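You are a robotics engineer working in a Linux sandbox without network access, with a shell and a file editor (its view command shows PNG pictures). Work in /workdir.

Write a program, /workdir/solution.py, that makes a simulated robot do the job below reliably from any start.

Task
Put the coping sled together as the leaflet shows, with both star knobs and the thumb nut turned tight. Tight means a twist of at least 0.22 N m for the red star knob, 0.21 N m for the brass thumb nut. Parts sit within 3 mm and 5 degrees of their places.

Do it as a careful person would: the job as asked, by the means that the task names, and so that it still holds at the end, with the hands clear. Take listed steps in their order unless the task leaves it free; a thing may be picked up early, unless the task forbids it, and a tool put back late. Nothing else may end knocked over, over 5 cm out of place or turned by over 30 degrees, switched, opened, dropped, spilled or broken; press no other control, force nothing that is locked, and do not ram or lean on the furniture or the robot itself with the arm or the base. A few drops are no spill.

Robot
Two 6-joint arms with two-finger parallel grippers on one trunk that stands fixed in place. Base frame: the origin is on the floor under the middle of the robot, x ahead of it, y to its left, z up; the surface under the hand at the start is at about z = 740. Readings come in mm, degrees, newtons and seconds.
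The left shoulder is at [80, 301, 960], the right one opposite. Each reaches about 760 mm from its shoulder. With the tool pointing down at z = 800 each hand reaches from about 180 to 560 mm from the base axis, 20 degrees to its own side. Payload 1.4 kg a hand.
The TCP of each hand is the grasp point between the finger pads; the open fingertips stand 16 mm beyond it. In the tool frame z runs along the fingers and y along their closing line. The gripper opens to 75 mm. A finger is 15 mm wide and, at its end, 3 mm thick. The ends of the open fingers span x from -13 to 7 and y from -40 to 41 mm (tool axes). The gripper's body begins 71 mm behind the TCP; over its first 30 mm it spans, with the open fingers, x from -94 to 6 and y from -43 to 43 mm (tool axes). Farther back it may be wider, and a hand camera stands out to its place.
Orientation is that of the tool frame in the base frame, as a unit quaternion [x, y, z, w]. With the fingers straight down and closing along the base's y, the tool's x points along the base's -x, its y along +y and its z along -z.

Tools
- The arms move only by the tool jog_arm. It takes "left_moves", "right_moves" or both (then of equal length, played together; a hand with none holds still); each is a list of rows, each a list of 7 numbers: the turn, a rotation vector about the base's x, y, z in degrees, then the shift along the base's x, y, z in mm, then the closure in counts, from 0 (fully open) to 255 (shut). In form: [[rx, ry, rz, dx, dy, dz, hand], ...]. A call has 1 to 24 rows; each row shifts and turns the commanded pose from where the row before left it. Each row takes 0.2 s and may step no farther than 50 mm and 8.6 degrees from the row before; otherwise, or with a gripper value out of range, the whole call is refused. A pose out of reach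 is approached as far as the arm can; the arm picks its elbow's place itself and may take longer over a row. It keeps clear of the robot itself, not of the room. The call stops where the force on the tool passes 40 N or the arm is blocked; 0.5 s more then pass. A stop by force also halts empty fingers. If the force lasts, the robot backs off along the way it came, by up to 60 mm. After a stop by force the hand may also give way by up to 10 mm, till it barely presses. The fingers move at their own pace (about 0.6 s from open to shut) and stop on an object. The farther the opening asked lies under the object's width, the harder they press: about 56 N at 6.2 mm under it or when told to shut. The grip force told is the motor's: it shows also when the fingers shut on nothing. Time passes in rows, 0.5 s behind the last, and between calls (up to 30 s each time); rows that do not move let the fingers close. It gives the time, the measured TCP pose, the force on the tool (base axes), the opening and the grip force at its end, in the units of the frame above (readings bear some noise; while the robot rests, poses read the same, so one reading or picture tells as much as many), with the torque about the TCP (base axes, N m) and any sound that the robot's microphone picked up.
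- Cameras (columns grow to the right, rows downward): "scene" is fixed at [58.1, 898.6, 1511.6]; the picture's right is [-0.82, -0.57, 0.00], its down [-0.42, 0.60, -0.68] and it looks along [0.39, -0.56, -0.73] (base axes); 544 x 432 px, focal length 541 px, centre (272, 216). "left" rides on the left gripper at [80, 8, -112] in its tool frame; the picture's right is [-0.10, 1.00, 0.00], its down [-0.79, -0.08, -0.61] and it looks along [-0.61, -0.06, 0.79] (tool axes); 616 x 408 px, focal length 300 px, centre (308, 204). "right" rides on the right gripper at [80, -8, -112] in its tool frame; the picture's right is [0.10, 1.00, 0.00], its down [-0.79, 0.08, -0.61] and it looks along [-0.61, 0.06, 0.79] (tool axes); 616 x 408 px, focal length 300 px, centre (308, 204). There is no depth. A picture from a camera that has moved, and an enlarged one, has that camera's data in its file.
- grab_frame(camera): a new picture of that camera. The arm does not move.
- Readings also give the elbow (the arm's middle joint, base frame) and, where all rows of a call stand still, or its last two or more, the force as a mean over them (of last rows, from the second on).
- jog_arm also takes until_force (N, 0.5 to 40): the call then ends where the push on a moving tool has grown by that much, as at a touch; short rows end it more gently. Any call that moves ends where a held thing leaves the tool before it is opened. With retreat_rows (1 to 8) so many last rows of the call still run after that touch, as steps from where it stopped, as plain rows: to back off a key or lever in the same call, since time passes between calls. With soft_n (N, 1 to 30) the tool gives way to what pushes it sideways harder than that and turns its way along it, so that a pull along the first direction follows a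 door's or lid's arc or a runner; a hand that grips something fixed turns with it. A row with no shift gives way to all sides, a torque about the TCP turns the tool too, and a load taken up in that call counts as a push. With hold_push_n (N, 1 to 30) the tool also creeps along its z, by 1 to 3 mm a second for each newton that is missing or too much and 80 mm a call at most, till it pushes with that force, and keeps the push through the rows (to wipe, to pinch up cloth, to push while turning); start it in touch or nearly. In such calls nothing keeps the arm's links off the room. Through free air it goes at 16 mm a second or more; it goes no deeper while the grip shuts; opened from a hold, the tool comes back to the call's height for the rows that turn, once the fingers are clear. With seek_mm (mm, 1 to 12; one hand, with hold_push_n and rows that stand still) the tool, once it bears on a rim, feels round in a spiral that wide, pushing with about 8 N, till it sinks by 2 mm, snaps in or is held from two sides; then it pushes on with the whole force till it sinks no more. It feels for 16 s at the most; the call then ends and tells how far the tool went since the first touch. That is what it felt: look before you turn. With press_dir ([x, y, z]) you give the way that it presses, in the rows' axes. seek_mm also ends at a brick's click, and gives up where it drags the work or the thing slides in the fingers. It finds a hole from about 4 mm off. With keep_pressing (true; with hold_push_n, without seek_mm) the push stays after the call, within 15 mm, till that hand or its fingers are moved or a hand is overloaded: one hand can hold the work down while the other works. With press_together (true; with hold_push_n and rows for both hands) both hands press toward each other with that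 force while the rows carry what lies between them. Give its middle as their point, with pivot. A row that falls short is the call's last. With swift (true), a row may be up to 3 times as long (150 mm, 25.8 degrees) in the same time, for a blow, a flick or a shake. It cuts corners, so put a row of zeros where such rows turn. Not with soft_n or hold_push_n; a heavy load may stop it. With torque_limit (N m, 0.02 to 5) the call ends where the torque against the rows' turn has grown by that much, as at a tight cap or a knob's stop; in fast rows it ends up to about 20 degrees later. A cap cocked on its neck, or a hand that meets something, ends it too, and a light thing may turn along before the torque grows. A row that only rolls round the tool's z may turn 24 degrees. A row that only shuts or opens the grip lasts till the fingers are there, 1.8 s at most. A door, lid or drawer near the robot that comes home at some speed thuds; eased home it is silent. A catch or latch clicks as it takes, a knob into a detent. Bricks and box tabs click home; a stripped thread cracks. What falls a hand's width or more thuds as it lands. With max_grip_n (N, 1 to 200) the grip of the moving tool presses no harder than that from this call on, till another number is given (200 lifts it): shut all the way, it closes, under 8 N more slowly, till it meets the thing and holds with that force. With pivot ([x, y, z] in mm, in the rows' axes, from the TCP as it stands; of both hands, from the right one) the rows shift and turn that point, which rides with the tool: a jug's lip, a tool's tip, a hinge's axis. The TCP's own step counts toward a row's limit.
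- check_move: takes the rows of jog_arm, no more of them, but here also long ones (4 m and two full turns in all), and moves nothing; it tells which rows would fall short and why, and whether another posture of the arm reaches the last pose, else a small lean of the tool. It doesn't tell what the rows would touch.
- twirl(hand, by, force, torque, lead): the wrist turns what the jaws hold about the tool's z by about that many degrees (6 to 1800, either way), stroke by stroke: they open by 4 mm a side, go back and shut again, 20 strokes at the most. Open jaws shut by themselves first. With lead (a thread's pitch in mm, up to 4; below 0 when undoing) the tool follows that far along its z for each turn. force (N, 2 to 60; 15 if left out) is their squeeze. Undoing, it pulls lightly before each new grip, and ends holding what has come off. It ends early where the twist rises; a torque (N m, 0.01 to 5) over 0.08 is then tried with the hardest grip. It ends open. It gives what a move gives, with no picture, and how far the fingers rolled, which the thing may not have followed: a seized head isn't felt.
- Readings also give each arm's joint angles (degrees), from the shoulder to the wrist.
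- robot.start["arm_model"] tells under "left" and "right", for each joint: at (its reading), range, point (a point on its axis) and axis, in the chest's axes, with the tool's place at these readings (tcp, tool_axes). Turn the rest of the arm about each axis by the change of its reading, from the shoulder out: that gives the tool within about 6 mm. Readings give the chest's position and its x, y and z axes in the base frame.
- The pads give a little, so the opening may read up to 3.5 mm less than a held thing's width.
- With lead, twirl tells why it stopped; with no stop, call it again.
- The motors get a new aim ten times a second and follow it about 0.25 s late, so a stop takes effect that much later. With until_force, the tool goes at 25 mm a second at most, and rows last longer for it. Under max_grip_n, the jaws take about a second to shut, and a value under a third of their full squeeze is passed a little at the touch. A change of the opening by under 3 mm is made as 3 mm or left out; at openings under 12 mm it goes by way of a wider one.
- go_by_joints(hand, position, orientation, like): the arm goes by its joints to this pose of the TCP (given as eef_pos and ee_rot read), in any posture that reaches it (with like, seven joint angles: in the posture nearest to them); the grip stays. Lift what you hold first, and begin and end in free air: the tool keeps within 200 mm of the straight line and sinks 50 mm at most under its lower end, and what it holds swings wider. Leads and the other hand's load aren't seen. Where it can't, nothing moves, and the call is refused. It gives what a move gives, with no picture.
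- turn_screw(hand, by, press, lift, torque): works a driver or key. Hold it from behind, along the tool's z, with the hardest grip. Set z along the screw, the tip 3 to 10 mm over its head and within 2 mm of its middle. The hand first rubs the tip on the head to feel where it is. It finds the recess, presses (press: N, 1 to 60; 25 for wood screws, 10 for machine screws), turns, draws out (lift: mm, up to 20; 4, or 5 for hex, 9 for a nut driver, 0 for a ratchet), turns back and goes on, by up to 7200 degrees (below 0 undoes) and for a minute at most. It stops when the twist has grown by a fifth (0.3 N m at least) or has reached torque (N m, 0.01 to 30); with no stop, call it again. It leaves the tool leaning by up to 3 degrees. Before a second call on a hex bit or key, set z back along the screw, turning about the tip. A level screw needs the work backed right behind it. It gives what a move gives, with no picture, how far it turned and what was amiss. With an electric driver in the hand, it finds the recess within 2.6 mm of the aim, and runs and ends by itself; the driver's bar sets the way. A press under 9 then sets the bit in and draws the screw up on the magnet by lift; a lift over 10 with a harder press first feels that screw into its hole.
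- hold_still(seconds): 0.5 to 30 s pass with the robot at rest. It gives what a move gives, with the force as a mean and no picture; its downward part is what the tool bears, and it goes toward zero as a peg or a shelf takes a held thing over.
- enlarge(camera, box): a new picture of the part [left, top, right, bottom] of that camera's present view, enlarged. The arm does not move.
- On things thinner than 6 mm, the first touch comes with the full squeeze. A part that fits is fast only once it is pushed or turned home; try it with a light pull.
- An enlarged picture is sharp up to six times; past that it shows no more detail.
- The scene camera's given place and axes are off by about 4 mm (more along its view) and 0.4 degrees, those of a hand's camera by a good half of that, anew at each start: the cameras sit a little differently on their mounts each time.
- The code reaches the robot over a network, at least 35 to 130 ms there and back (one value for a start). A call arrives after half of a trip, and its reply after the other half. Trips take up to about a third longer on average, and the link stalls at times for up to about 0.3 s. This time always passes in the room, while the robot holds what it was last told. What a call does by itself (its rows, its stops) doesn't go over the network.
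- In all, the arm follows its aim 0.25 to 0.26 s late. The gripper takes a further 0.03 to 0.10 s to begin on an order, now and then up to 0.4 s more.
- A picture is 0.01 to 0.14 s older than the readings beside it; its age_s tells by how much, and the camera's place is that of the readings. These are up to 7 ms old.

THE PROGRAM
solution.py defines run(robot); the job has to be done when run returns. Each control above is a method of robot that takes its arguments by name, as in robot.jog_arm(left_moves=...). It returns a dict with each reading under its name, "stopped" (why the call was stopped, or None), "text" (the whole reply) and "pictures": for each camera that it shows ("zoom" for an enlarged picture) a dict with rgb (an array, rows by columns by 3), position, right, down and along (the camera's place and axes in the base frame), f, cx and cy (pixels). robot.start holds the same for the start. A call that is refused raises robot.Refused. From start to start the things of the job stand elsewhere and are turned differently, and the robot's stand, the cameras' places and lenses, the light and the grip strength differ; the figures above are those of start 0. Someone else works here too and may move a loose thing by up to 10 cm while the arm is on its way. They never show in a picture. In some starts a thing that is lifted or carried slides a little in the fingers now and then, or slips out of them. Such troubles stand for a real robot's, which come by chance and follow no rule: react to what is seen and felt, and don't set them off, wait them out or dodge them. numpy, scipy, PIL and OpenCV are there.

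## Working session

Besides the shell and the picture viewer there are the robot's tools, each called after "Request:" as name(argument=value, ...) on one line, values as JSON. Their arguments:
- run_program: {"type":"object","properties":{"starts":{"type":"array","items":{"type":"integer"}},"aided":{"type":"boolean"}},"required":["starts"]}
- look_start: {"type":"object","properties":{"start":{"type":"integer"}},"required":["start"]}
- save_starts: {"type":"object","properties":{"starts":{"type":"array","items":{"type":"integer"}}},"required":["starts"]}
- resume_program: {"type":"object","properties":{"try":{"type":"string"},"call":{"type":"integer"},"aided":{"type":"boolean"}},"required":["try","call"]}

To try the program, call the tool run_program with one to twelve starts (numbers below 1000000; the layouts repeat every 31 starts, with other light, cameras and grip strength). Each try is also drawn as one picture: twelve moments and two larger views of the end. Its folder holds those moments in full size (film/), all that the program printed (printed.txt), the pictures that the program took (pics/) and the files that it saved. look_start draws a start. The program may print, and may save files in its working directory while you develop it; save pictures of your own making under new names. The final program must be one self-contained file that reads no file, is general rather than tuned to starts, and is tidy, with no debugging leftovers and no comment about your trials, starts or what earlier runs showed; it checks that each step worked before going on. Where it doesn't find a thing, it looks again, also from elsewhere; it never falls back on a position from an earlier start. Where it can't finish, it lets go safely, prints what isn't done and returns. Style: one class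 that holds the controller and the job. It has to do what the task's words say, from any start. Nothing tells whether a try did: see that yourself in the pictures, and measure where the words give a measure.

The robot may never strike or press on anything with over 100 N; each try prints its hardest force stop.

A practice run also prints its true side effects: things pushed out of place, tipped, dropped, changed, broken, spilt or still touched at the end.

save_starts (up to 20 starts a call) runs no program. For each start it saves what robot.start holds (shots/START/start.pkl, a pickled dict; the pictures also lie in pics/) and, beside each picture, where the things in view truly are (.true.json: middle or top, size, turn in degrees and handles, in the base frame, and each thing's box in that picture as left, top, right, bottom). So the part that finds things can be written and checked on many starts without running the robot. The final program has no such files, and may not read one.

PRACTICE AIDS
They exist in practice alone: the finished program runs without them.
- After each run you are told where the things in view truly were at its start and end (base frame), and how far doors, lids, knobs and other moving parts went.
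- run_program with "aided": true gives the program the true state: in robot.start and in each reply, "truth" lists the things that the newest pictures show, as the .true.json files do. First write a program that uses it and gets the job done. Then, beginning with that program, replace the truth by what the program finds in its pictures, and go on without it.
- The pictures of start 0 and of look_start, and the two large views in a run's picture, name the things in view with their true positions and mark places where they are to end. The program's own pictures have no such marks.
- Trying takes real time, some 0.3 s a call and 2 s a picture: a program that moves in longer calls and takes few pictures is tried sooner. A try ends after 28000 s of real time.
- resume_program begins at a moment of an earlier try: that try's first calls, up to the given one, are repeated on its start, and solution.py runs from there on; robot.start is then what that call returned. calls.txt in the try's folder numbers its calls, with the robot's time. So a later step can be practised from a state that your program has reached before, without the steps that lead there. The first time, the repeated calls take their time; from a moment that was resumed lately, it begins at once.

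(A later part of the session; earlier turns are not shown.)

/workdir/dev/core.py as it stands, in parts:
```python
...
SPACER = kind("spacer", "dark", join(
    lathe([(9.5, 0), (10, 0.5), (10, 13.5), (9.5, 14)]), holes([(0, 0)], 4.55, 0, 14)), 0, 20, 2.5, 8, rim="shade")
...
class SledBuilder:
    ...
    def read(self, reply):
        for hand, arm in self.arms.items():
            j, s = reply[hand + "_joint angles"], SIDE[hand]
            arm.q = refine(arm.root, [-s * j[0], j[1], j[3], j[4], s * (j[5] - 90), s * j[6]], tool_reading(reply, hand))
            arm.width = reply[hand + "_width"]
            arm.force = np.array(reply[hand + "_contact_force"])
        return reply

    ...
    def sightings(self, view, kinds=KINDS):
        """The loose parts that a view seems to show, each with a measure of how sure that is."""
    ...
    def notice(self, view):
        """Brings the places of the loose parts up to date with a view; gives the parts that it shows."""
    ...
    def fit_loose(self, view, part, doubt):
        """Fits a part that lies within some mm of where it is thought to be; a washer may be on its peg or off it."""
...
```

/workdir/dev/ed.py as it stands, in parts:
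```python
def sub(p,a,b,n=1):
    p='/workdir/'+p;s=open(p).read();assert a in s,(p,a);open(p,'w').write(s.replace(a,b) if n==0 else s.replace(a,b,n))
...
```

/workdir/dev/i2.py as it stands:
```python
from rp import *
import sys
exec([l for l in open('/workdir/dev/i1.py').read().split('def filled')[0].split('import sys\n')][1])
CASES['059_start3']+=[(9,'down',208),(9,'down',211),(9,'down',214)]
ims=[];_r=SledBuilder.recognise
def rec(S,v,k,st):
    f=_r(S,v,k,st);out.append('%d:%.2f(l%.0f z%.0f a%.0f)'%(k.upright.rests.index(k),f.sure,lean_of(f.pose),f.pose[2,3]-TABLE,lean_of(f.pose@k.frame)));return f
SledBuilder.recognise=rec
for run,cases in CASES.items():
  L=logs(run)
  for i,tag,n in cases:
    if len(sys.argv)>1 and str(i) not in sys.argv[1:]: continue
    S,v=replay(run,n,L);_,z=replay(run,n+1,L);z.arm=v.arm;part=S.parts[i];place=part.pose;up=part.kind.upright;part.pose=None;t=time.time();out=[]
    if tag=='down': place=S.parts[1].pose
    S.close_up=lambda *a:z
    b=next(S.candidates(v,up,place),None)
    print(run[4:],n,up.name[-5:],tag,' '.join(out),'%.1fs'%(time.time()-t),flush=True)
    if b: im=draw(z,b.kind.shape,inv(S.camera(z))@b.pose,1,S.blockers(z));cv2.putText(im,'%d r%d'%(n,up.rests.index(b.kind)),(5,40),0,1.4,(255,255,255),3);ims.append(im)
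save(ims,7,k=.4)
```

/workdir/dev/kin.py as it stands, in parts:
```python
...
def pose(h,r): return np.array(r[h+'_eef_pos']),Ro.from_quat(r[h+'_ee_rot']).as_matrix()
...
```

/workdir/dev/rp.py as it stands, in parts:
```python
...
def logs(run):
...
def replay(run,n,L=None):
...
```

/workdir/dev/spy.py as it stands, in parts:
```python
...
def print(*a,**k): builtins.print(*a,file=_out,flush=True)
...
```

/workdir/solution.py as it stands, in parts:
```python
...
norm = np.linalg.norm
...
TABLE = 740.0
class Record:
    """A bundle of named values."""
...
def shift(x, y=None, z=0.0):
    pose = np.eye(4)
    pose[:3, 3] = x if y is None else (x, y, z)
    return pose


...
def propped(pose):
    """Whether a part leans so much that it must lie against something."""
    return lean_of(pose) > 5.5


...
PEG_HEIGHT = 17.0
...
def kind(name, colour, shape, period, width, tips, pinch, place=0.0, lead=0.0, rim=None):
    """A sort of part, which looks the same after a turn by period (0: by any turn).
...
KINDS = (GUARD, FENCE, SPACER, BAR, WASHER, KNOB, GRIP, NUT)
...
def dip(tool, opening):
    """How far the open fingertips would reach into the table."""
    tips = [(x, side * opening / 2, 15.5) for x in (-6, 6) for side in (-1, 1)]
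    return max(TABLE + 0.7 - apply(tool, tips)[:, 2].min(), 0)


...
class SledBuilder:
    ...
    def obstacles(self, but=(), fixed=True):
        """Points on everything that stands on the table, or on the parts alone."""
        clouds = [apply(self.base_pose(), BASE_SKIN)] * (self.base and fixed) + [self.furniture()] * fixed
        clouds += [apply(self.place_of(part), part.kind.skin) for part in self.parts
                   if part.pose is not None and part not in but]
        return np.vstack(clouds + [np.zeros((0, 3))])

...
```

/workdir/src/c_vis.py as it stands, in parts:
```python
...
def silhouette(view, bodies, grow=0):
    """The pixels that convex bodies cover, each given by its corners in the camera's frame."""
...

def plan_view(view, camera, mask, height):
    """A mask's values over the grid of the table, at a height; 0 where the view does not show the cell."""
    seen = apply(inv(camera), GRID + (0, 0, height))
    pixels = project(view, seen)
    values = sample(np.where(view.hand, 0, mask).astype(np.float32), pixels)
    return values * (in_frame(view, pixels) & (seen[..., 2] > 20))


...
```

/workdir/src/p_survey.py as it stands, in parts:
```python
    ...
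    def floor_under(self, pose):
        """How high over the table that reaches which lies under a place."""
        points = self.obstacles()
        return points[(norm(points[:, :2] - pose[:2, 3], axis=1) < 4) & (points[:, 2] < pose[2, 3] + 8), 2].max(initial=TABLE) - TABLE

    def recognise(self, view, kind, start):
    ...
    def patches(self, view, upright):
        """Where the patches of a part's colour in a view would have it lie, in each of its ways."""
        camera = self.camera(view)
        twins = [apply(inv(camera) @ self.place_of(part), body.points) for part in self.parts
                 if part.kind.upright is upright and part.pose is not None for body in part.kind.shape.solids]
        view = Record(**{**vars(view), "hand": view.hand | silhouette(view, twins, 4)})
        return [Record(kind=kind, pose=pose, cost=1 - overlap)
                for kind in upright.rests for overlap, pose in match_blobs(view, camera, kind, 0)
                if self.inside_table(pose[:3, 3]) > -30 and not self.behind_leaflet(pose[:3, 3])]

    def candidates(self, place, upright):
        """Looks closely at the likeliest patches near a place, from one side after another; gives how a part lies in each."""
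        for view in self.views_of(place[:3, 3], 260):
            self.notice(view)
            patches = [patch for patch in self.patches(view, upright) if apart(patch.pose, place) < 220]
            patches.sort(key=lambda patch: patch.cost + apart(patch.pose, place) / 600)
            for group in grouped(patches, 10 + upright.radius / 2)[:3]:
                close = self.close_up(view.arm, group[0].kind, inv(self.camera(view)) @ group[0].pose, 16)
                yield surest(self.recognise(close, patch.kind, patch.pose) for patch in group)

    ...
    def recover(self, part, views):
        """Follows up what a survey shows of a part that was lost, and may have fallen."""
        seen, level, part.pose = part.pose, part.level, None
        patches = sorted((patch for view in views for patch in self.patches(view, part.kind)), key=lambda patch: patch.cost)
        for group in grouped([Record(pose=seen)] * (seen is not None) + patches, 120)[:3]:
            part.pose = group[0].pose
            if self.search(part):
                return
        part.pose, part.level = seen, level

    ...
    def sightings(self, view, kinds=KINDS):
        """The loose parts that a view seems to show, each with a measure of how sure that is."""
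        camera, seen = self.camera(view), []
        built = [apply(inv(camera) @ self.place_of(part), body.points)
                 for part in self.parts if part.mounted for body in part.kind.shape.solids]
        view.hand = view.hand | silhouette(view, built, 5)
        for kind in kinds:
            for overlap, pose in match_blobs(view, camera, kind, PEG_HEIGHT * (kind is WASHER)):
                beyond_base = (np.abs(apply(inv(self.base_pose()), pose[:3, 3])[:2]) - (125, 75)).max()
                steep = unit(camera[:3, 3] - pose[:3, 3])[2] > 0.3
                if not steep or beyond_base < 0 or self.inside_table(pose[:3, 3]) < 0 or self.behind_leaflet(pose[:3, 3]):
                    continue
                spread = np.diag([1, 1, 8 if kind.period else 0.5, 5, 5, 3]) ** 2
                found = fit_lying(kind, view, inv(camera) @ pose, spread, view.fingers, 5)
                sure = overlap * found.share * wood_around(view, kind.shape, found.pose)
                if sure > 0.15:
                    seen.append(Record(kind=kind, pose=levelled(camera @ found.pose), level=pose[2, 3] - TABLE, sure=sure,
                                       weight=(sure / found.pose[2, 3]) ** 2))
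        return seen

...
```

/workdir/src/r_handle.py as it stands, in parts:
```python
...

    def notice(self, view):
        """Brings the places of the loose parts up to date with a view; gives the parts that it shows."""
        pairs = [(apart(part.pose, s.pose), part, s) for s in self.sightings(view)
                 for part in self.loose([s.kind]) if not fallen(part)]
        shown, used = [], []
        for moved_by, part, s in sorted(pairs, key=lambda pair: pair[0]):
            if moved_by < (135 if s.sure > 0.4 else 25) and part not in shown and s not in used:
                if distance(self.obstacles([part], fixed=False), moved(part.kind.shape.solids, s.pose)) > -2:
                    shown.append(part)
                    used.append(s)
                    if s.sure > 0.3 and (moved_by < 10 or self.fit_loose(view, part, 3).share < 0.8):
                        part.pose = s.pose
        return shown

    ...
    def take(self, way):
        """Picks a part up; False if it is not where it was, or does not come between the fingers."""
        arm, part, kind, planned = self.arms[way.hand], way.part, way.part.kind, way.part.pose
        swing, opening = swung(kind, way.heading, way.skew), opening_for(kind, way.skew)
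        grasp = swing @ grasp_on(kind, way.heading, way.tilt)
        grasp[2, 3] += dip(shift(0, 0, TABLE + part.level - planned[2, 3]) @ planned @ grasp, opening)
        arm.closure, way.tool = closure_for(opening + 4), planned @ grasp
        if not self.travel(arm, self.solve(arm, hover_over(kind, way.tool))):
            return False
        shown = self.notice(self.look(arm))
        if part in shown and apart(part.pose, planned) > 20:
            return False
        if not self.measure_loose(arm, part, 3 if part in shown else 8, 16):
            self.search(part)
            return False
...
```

Request:
resume_program(try="057_start47", call=73)

```text
start 47: the program ran to its end; ended at 307 s after 128 calls; force stops 0; side effects: none; picture: runs/062_start47/film.png
truly, at the start (base frame, mm): green sled base middle [521.0, -3.0, 787.0], turned 88.0 degrees; cherry fence block middle [403.0, 346.0, 749.0], turned -62.0 degrees; black spacer middle [376.0, 8.0, 747.0], turned -99.0 degrees; thick steel washer middle [556.0, -192.0, 759.0], turned -114.0 degrees; cherry fence block middle [401.0, 199.0, 749.0], turned 40.0 degrees; black spacer middle [364.0, 48.0, 747.0], turned -175.0 degrees; thick steel washer middle [532.0, -247.0, 759.0], turned -114.0 degrees; blue clamp bar middle [549.0, 229.0, 745.0], turned -70.0 degrees; walnut grip middle [574.0, -380.0, 775.0], turned -96.0 degrees; orange chip guard middle [617.0, 276.0, 761.0], turned 90.0 degrees; red star knob middle [368.0, -80.0, 752.0], turned -28.0 degrees; red star knob middle [400.0, -229.0, 752.0], turned -48.0 degrees; brass thumb nut middle [464.0, -167.0, 748.0], turned 174.0 degrees; peg board middle [544.0, -219.0, 751.0], turned -114.0 degrees
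truly, at the end (base frame, mm): green sled base middle [482.0, -5.0, 787.0], turned 88.0 degrees; black spacer middle [376.0, 8.0, 747.0], turned -99.0 degrees; thick steel washer middle [556.0, -192.0, 759.0], turned -114.0 degrees; cherry fence block middle [401.0, 199.0, 749.0], turned 40.0 degrees; black spacer middle [364.0, 48.0, 747.0], turned -175.0 degrees; thick steel washer middle [532.0, -247.0, 759.0], turned -114.0 degrees; walnut grip middle [574.0, -380.0, 775.0], turned -96.0 degrees; orange chip guard middle [421.0, -2.0, 773.0], turned 88.0 degrees; red star knob middle [368.0, -80.0, 752.0], turned -28.0 degrees; red star knob middle [400.0, -229.0, 752.0], turned -48.0 degrees
truly, parts that move: third cupboard door turns from 0 (shut) to 105 (open) degrees: 0 at the start, 0 to 0 on the way, 0 at the end
True
```

Request:
resume_program(try="059_start3", call=197)

```text
start 3: the program ran to its end; ended at 378 s after 36 calls; force stops 4, the hardest at 47 N; side effects: cs nut on the floor; picture: runs/063_start3/film.png
truly, at the start (base frame, mm): green sled base middle [453.0, 33.0, 787.0], turned 83.0 degrees; cherry fence block middle [358.0, 224.0, 749.0], turned 110.0 degrees; black spacer middle [388.0, -132.0, 747.0], turned 83.0 degrees; thick steel washer middle [409.0, -190.0, 759.0], turned -96.0 degrees; cherry fence block middle [305.0, 315.0, 749.0], turned 104.0 degrees; black spacer middle [298.0, 159.0, 747.0], turned 102.0 degrees; thick steel washer middle [402.0, -250.0, 759.0], turned -96.0 degrees; blue clamp bar middle [362.0, 458.0, 745.0], turned -165.0 degrees; walnut grip middle [358.0, -370.0, 775.0], turned 169.0 degrees; orange chip guard middle [622.0, 314.0, 761.0], turned 13.0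 degrees; red star knob middle [296.0, -90.0, 752.0], turned -29.0 degrees; red star knob middle [482.0, -185.0, 752.0], turned 24.0 degrees; brass thumb nut middle [323.0, -264.0, 748.0], turned 122.0 degrees; peg board middle [406.0, -220.0, 751.0], turned -96.0 degrees; leaflet middle [657.0, 2.0, 873.0], turned -91.0 degrees
truly, at the end (base frame, mm): green sled base middle [453.0, 33.0, 787.0], turned 83.0 degrees; cherry fence block middle [375.0, 245.0, 749.0], turned 90.0 degrees; black spacer middle [330.0, 115.0, 750.0], turned -30.0 degrees; thick steel washer middle [409.0, -190.0, 759.0], turned -96.0 degrees; cherry fence block middle [305.0, 315.0, 749.0], turned 104.0 degrees; black spacer middle [298.0, 159.0, 747.0], turned 102.0 degrees; thick steel washer middle [402.0, -250.0, 759.0], turned -96.0 degrees; blue clamp bar middle [362.0, 458.0, 745.0], turned -165.0 degrees; walnut grip middle [361.0, -476.0, 756.0], turned 151.0 degrees; orange chip guard middle [499.0, 338.0, 761.0], turned 44.0 degrees; red star knob middle [292.0, -17.0, 752.0], turned -167.0 degrees; red star knob middle [422.0, -424.0, 752.0], turned -101.0 degrees; peg board middle [406.0, -220.0, 751.0], turned -96.0 degrees
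star knob False True
thumb nut False False
```

```bash
cd /workdir; for r in 062_start47 063_start3; do echo == $r; grep -E "rec |search|choose|roll_over|put_by|plan_release|look_round|mount |take False|review|stopped|#" runs/$r/log.txt | cut -c1-140; done; echo; grep -cE "stopped" runs/059_start3/log.txt; grep -E "#.*(stopped|thud)" runs/059_start3/log.txt | sed -E 's/the left forearm leant[^/]*\///' | cut -c1-260; cut -c1-250 /tmp/p3_1.txt | tail -n +5
```

```text
== 062_start47
      rec 79 rest 1 sure 0.00 [560. 167. 746.] lean 15
      rec 79 rest 0 sure 0.23 [556. 194. 760.] lean 5
      rec 82 rest 1 sure 0.93 [586. 189. 752.] lean 3
      rec 82 rest 0 sure 0.42 [579. 188. 751.] lean 0
[82 158s] search chip guard rest 1 [586. 189. 752.] lean 3
[82 158s] choose guard l t25k15 c24.0 relay
[96 181s] plan_release [446. 462. 770.] tilt 25 lean 87
      rec 105 rest 1 sure 0.61 [456. 428. 760.] lean 1
      rec 105 rest 0 sure 0.38 [465. 458. 750.] lean 0
      rec 108 rest 1 sure 1.05 [471. 466. 740.] lean 0
      rec 108 rest 0 sure 0.52 [470. 452. 742.] lean 13
[108 205s] search chip guard rest 1 [471. 466. 740.] lean 0
[108 205s] put_by 
[108 205s] choose guard l t99 c6.0 relay
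      rec 123 rest 1 sure 1.06 [472. 453. 740.] lean 0
      rec 123 rest 0 sure 0.20 [474. 425. 740.] lean 0
[123 228s] search chip guard rest 1 [472. 453. 740.] lean 0
[123 228s] roll_over False
[123 228s] choose guard l t99 c3.3 relay
      rec 138 rest 0 sure 0.57 [461. 460. 740.] lean 0
      rec 138 rest 1 sure 0.32 [464. 466. 740.] lean 0
      rec 141 rest 0 sure 0.97 [463. 462. 740.] lean 0
      rec 141 rest 1 sure 0.29 [465. 451. 740.] lean 0
[141 258s] search chip guard rest 0 [463. 462. 740.] lean 0
[141 258s] roll_over True
[141 258s] choose guard l t15 c2.0
[198 299s] mount chip guard True
== 063_start3
   #198 hold_still: hardest press of base, trunk or arm so far: 43 N / stops so far: 8, the hardest at 47 N
   #199 go_by_joints: hardest press of base, trunk or arm so far: 43 N / stops so far: 8, the hardest at 47 N
   #200 go_by_joints: hardest press of base, trunk or arm so far: 43 N / stops so far: 8, the hardest at 47 N
   #201 jog_arm: hardest press of base, trunk or arm so far: 43 N / stops so far: 8, the hardest at 47 N
      rec 203 rest 3 sure 0.97 [395. 294. 740.] lean 0
      rec 203 rest 2 sure 0.52 [384. 297. 739.] lean 14
      rec 203 rest 0 sure 0.81 [395. 294. 731.] lean 2
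      rec 203 rest 1 sure 0.51 [391. 294. 730.] lean 8
[203 310s] search star knob rest 3 [395. 294. 740.] lean 0
[203 310s] choose knob l t35 c44.0 relay
   #204 jog_arm: hardest press of base, trunk or arm so far: 43 N / stops so far: 8, the hardest at 47 N
   #207 jog_arm: hardest press of base, trunk or arm so far: 43 N / stops so far: 8, the hardest at 47 N
   #209 jog_arm: hardest press of base, trunk or arm so far: 43 N / stops so far: 8, the hardest at 47 N
   #211 jog_arm: hardest press of base, trunk or arm so far: 43 N / stops so far: 8, the hardest at 47 N
   #213 jog_arm: hardest press of base, trunk or arm so far: 43 N / stops so far: 8, the hardest at 47 N
[214 331s] plan_release [300.   6. 770.] tilt 35 lean 110
   #215 jog_arm: hardest press of base, trunk or arm so far: 43 N / stops so far: 8, the hardest at 47 N
   #217 jog_arm: hardest press of base, trunk or arm so far: 43 N / stops so far: 8, the hardest at 47 N
   #218 jog_arm: hardest press of base, trunk or arm so far: 43 N / stops so far: 8, the hardest at 47 N
   #219 jog_arm: hardest press of base, trunk or arm so far: 43 N / stops so far: 8, the hardest at 47 N
   #220 jog_arm: hardest press of base, trunk or arm so far: 43 N / stops so far: 8, the hardest at 47 N
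   #221 jog_arm: hardest press of base, trunk or arm so far: 43 N / stops so far: 8, the hardest at 47 N
      rec 223 rest 3 sure 0.66 [294. -28. 740.] lean 0
      rec 223 rest 0 sure 0.98 [291. -22. 740.] lean 0
      rec 223 rest 1 sure 0.52 [290. -29. 731.] lean 12
      rec 223 rest 2 sure 0.32 [282. -14. 752.] lean 13
[223 349s] search star knob rest 0 [291. -22. 740.] lean 0
[223 349s] put_by 
   #224 jog_arm: hardest press of base, trunk or arm so far: 43 N / stops so far: 8, the hardest at 47 N
   #226 jog_arm: hardest press of base, trunk or arm so far: 43 N / stops so far: 8, the hardest at 47 N
   #228 jog_arm: hardest press of base, trunk or arm so far: 43 N / stops so far: 8, the hardest at 47 N
   #229 jog_arm: hardest press of base, trunk or arm so far: 43 N / stops so far: 8, the hardest at 47 N
[230 372s] search thumb nut rest 0 False
   #231 go_by_joints: hardest press of base, trunk or arm so far: 43 N / stops so far: 8, the hardest at 47 N
   #232 jog_arm: hardest press of base, trunk or arm so far: 43 N / stops so far: 8, the hardest at 47 N
   #233 jog_arm: hardest press of base, trunk or arm so far: 43 N / stops so far: 8, the hardest at 47 N

8
   #140 jog_arm:  hardest press of base, trunk or arm so far: 42 N / stops so far: 1 / stopped in row 11 (left hand): the arm was blocked (forearm on something outside); the commanded pose is now the measured one
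   #143 jog_arm:  hardest press of base, trunk or arm so far: 43 N / stops so far: 2 / stopped in row 5 (left hand): the arm was blocked (forearm on something outside); the commanded pose is now the measured one
   #146 jog_arm:  hardest press of base, trunk or arm so far: 43 N / stops so far: 3 / stopped in row 4 (left hand): the arm was blocked; the commanded pose is now the measured one
   #149 jog_arm:  hardest press of base, trunk or arm so far: 43 N / stops so far: 4 / stopped in row 6 (left hand): the arm was blocked (forearm on something outside); the commanded pose is now the measured one
   #151 jog_arm: heard: thud / hardest press of base, trunk or arm so far: 43 N / stops so far: 4
   #185 jog_arm: hardest press of base, trunk or arm so far: 43 N / stops so far: 5, the hardest at 43 N / stopped in row 12 (left hand): the force on the tool passed its limit at 43 N (the readings are from after the stop); the commanded pose is now the measu
   #188 jog_arm: hardest press of base, trunk or arm so far: 43 N / stops so far: 6, the hardest at 45 N / stopped in row 8 (left hand): the force on the tool passed its limit at 45 N (the readings are from after the stop); the commanded pose is now the measur
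   #191 jog_arm: hardest press of base, trunk or arm so far: 43 N / stops so far: 7, the hardest at 47 N / stopped in row 8 (left hand): the force on the tool passed its limit at 47 N (the readings are from after the stop); the commanded pose is now the measur
   #194 jog_arm: hardest press of base, trunk or arm so far: 43 N / stops so far: 8, the hardest at 47 N / stopped in row 19 (left hand): the force on the tool passed its limit at 42 N (the readings are from after the stop); the commanded pose is now the measu
   #196 jog_arm: heard: thud / hardest press of base, trunk or arm so far: 43 N / stops so far: 8, the hardest at 47 N
9 [558. 108. 275.] 104s bl:r15*:8 gu:l15*:9 SLIDE(-80,60,0) | gu:l15:4 bl:l15:5 bl:r15*:15 bl:l25:4 sp:l25:4 sp:r15*:9 sp:l15:3 ba:l15:3 wa:l35:7 wa:r15*:9 wa:l15:3 kn:l15:2(l15/216) kn:r50*:24 kn:l15:2(l15/210) gr:r70*:50 gr:l15:3 nu:r15*:9 nu:l15:3
11 [503. 151. 272.] 77s SLIDE(-40,0,12) | gu:l15*:18 gu:l15k30:11 bl:l15:3 bl:l15:3 sp:r15*:9 sp:l15:3 sp:r45*:20 sp:l15:3 ba:l15:3 wa:l35:8 wa:l35:8 kn:l15:3(l15/210) kn:l25:4(l15/210) gr:r15*:9 gr:l15:3 nu:r35:13(l15/210)
13 [510.  44. 272.] 66s gu:l15*:8 SLIDE(-40,20,0) | gu:l25:7 bl:l15:3 bl:l45k-30:20 sp:l35:9 sp:r25:8 ba:l15:3 wa:r15*:12 wa:l25:4 wa:r25:8 kn:r25*:12 kn:l25:4(l15/210) kn:r35:11(l15/216) gr:r15:3 nu:r25:4(r15/204)
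15 [456. 264. 279.] 44s | gu:l15:3 bl:l15:3 bl:l15:4 sp:l15:3 sp:l15:3 ba:l15:2 wa:l15:4 wa:l25:4 kn:l15:2(l15/210) kn:r45*:20 kn:l15:2(l15/210) gr:l15:3 nu:l25:4(l15/210)
```

```bash
cd /workdir; cat > /tmp/e.py <<'E'
import sys;sys.path.insert(0,'/workdir/dev')
from ed import *
sub('src/c_vis.py','''def plan_view(''','''def masked(view, bodies):
    """A view in which some bodies count as hidden, like the hand."""
    return Record(**{**vars(view), "hand": view.hand | silhouette(view, bodies, 5)})


def plan_view(''')
sub('src/p_survey.py','''        view = Record(**{**vars(view), "hand": view.hand | silhouette(view, twins, 4)})
''','''        view = masked(view, twins)
''')
sub('src/p_survey.py','''        view.hand = view.hand | silhouette(view, built, 5)
''','''        view = masked(view, built)
''')
sub('src/p_survey.py','''        patches = sorted((patch for view in views for patch in self.patches(view, part.kind)), key=lambda patch: patch.cost)
''','''        patches = [patch for view in views for patch in self.patches(view, part.kind.upright)]
        patches.sort(key=lambda patch: patch.cost)
''')
sub('src/p_survey.py','''        """How high over the table that reaches which lies under a place."""
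        points = self.obstacles()
        return points[(norm(points[:, :2] - pose[:2, 3], axis=1) < 4) & (points[:, 2] < pose[2, 3] + 8), 2].max(initial=TABLE) - TABLE
''','''        """The level over the table of whatever would bear a part at a pose."""
        points = self.obstacles()
        under = (norm(points[:, :2] - pose[:2, 3], axis=1) < 4) & (points[:, 2] < pose[2, 3] + 8)
        return points[under, 2].max(initial=TABLE) - TABLE
''')
sub('src/r_handle.py','''        grasp[2, 3] += dip(shift(0, 0, TABLE + part.level - planned[2, 3]) @ planned @ grasp, opening)
''','''        room_below = part.level if propped(planned) or part.level == PEG_HEIGHT else 0
        grasp[2, 3] += dip(shift(0, 0, TABLE + room_below - planned[2, 3]) @ planned @ grasp, opening)
''')
E
python3 /tmp/e.py && dev/py dev/i2.py 3 10 | cut -c1-120 | head -5 && cp -r src /tmp/src_064 && python3 dev/build.py dev/spy.py dev/ck.py dev/trace.py dev/t22.py && python3 -m py_compile solution.py && echo built
```

```text
built
Traceback (most recent call last):
  File "/workdir/dev/i2.py", line 16, in <module>
    b=next(S.candidates(v,up,place),None)
           ~~~~~~~~~~~~^^^^^^^^^^^^
TypeError: SledBuilder.candidates() takes 3 positional arguments but 4 were given
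```

```bash
cd /workdir; sed -i 's/b=next(S.candidates(v,up,place),None)/S.views_of=lambda *a:[v];b=next(S.candidates(place,up),None)/' dev/i2.py; dev/py dev/i2.py 3 10 | cut -c1-120 | head -12; python3 - <<'E'
import ast,builtins,sys
src=open('/workdir/dev/core.py').read();t=ast.parse(src)
names={n.id for n in ast.walk(t) if isinstance(n,ast.Name) and isinstance(n.ctx,ast.Load)}
defs={n.id for n in ast.walk(t) if isinstance(n,ast.Name) and isinstance(n.ctx,ast.Store)}|{n.name for n in ast.walk(t) if isinstance(n,(ast.FunctionDef,ast.ClassDef))}|{a.arg for n in ast.walk(t) if isinstance(n,ast.arguments) for a in n.args+[n.vararg,n.kwarg] if a}|{(a.asname or a.name) for n in ast.walk(t) if isinstance(n,(ast.Import,ast.ImportFrom)) for a in n.names}|set(dir(builtins))
print('undefined',names-defs)
attrs={n.attr for n in ast.walk(t) if isinstance(n,ast.Attribute)}
print('unused',[n.name for n in ast.walk(t) if isinstance(n,ast.FunctionDef) and n.name not in names|attrs],[x.id for n in t.body if isinstance(n,ast.Assign) for x in ast.walk(n.targets[0]) if isinstance(x,ast.Name) and x.id not in names])
M={n.name for n in ast.walk(t) if isinstance(n,ast.FunctionDef)}|{n.attr for n in ast.walk(t) if isinstance(n,ast.Attribute) and isinstance(n.ctx,ast.Store)}
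print('self?',{n.attr for n in ast.walk(t) if isinstance(n,ast.Attribute) and isinstance(n.value,ast.Name) and n.value.id=='self'}-M)
print(max(map(len,src.split('\n'))))
E
```

```text
start0 185 pacer side 1:1.04(l0 z0 a90) 0:0.62(l0 z0 a0) 1.8s
start0 188 pacer side 1:1.03(l0 z0 a90) 0:0.35(l15 z3 a15) 1.5s
start0 193 pacer side 1:1.05(l0 z0 a90) 0:0.35(l14 z-11 a14) 1.4s
start0 198 pacer side 1:0.99(l0 z0 a90) 0:0.58(l8 z2 a8) 1.6s
start3 221 pacer side 1:1.05(l0 z0 a90) 0:0.00(l7 z-19 a7) 1.5s
start3 224 pacer side 1:1.05(l0 z0 a90) 0:0.49(l15 z-6 a15) 1.8s
start3 227 pacer side  0.5s
start3 232 pacer side 1:1.06(l0 z0 a90) 0:0.50(l15 z1 a15) 1.9s
start3 257  grip side 1:0.96(l0 z0 a92) 0.9s
start3 260  grip side 1:1.05(l0 z0 a92) 0:0.02(l18 z7 a18) 0.9s
start3 263  grip side 1:1.05(l0 z0 a92) 0:0.02(l12 z-11 a12) 1.2s
undefined {'fault'}
unused ['__init__', '__init__'] []
self? {'__dict__'}
132
```

```bash
cd /workdir; cat > /tmp/d.py <<'E'
from rp import *
L=logs('059_start3');S,v=replay('059_start3',227,L);part=S.parts[3];place=part.pose;part.pose=None
print(place[:3,3],S.parts[4].pose[:3,3]);print([(s.kind.name,s.pose[:3,3].round(),round(s.sure,2)) for s in S.sightings(v,[SPACER])])
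print([(p.pose[:3,3].round(),round(p.cost,2)) for p in S.patches(v,SPACER)]);print(S.fit_loose(v,S.parts[4],3).share)
S.notice(v);print(S.parts[4].pose[:3,3])
E
dev/py /tmp/d.py
```

```text
[330. 120. 740.] [298.46 158.62 737.15]
[('spacer', array([328., 107., 739.]), np.float64(0.57))]
[(array([328., 108., 740.]), np.float64(0.13)), (array([328., 110., 740.]), np.float64(0.1))]
0.203125
[327.95 107.39 738.67]
```

```bash
cd /workdir; python3 - <<'E'
import sys;sys.path.insert(0,'/workdir/dev')
from ed import *
sub('src/p_survey.py','            self.notice(view)\n','            self.notice(view, [kind for kind in KINDS if kind is not upright])\n')
sub('src/r_handle.py','def notice(self, view):','def notice(self, view, kinds=KINDS):')
sub('src/r_handle.py','for s in self.sightings(view)\n','for s in self.sightings(view, kinds)\n')
E
dev/py dev/i2.py 3 | cut -c1-120 | tail -3 && rm -rf /tmp/src_064 && cp -r src /tmp/src_064 && python3 dev/build.py dev/spy.py dev/ck.py dev/trace.py dev/t22.py && python3 -m py_compile solution.py && echo built
```

```text
start3 224 pacer side 1:1.05(l0 z0 a90) 0:0.49(l15 z-6 a15) 1.6s
start3 227 pacer side 1:1.05(l0 z0 a90) 0:0.45(l7 z4 a7) 1.0s
start3 232 pacer side 1:1.06(l0 z0 a90) 0:0.50(l15 z1 a15) 1.6s
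built
```

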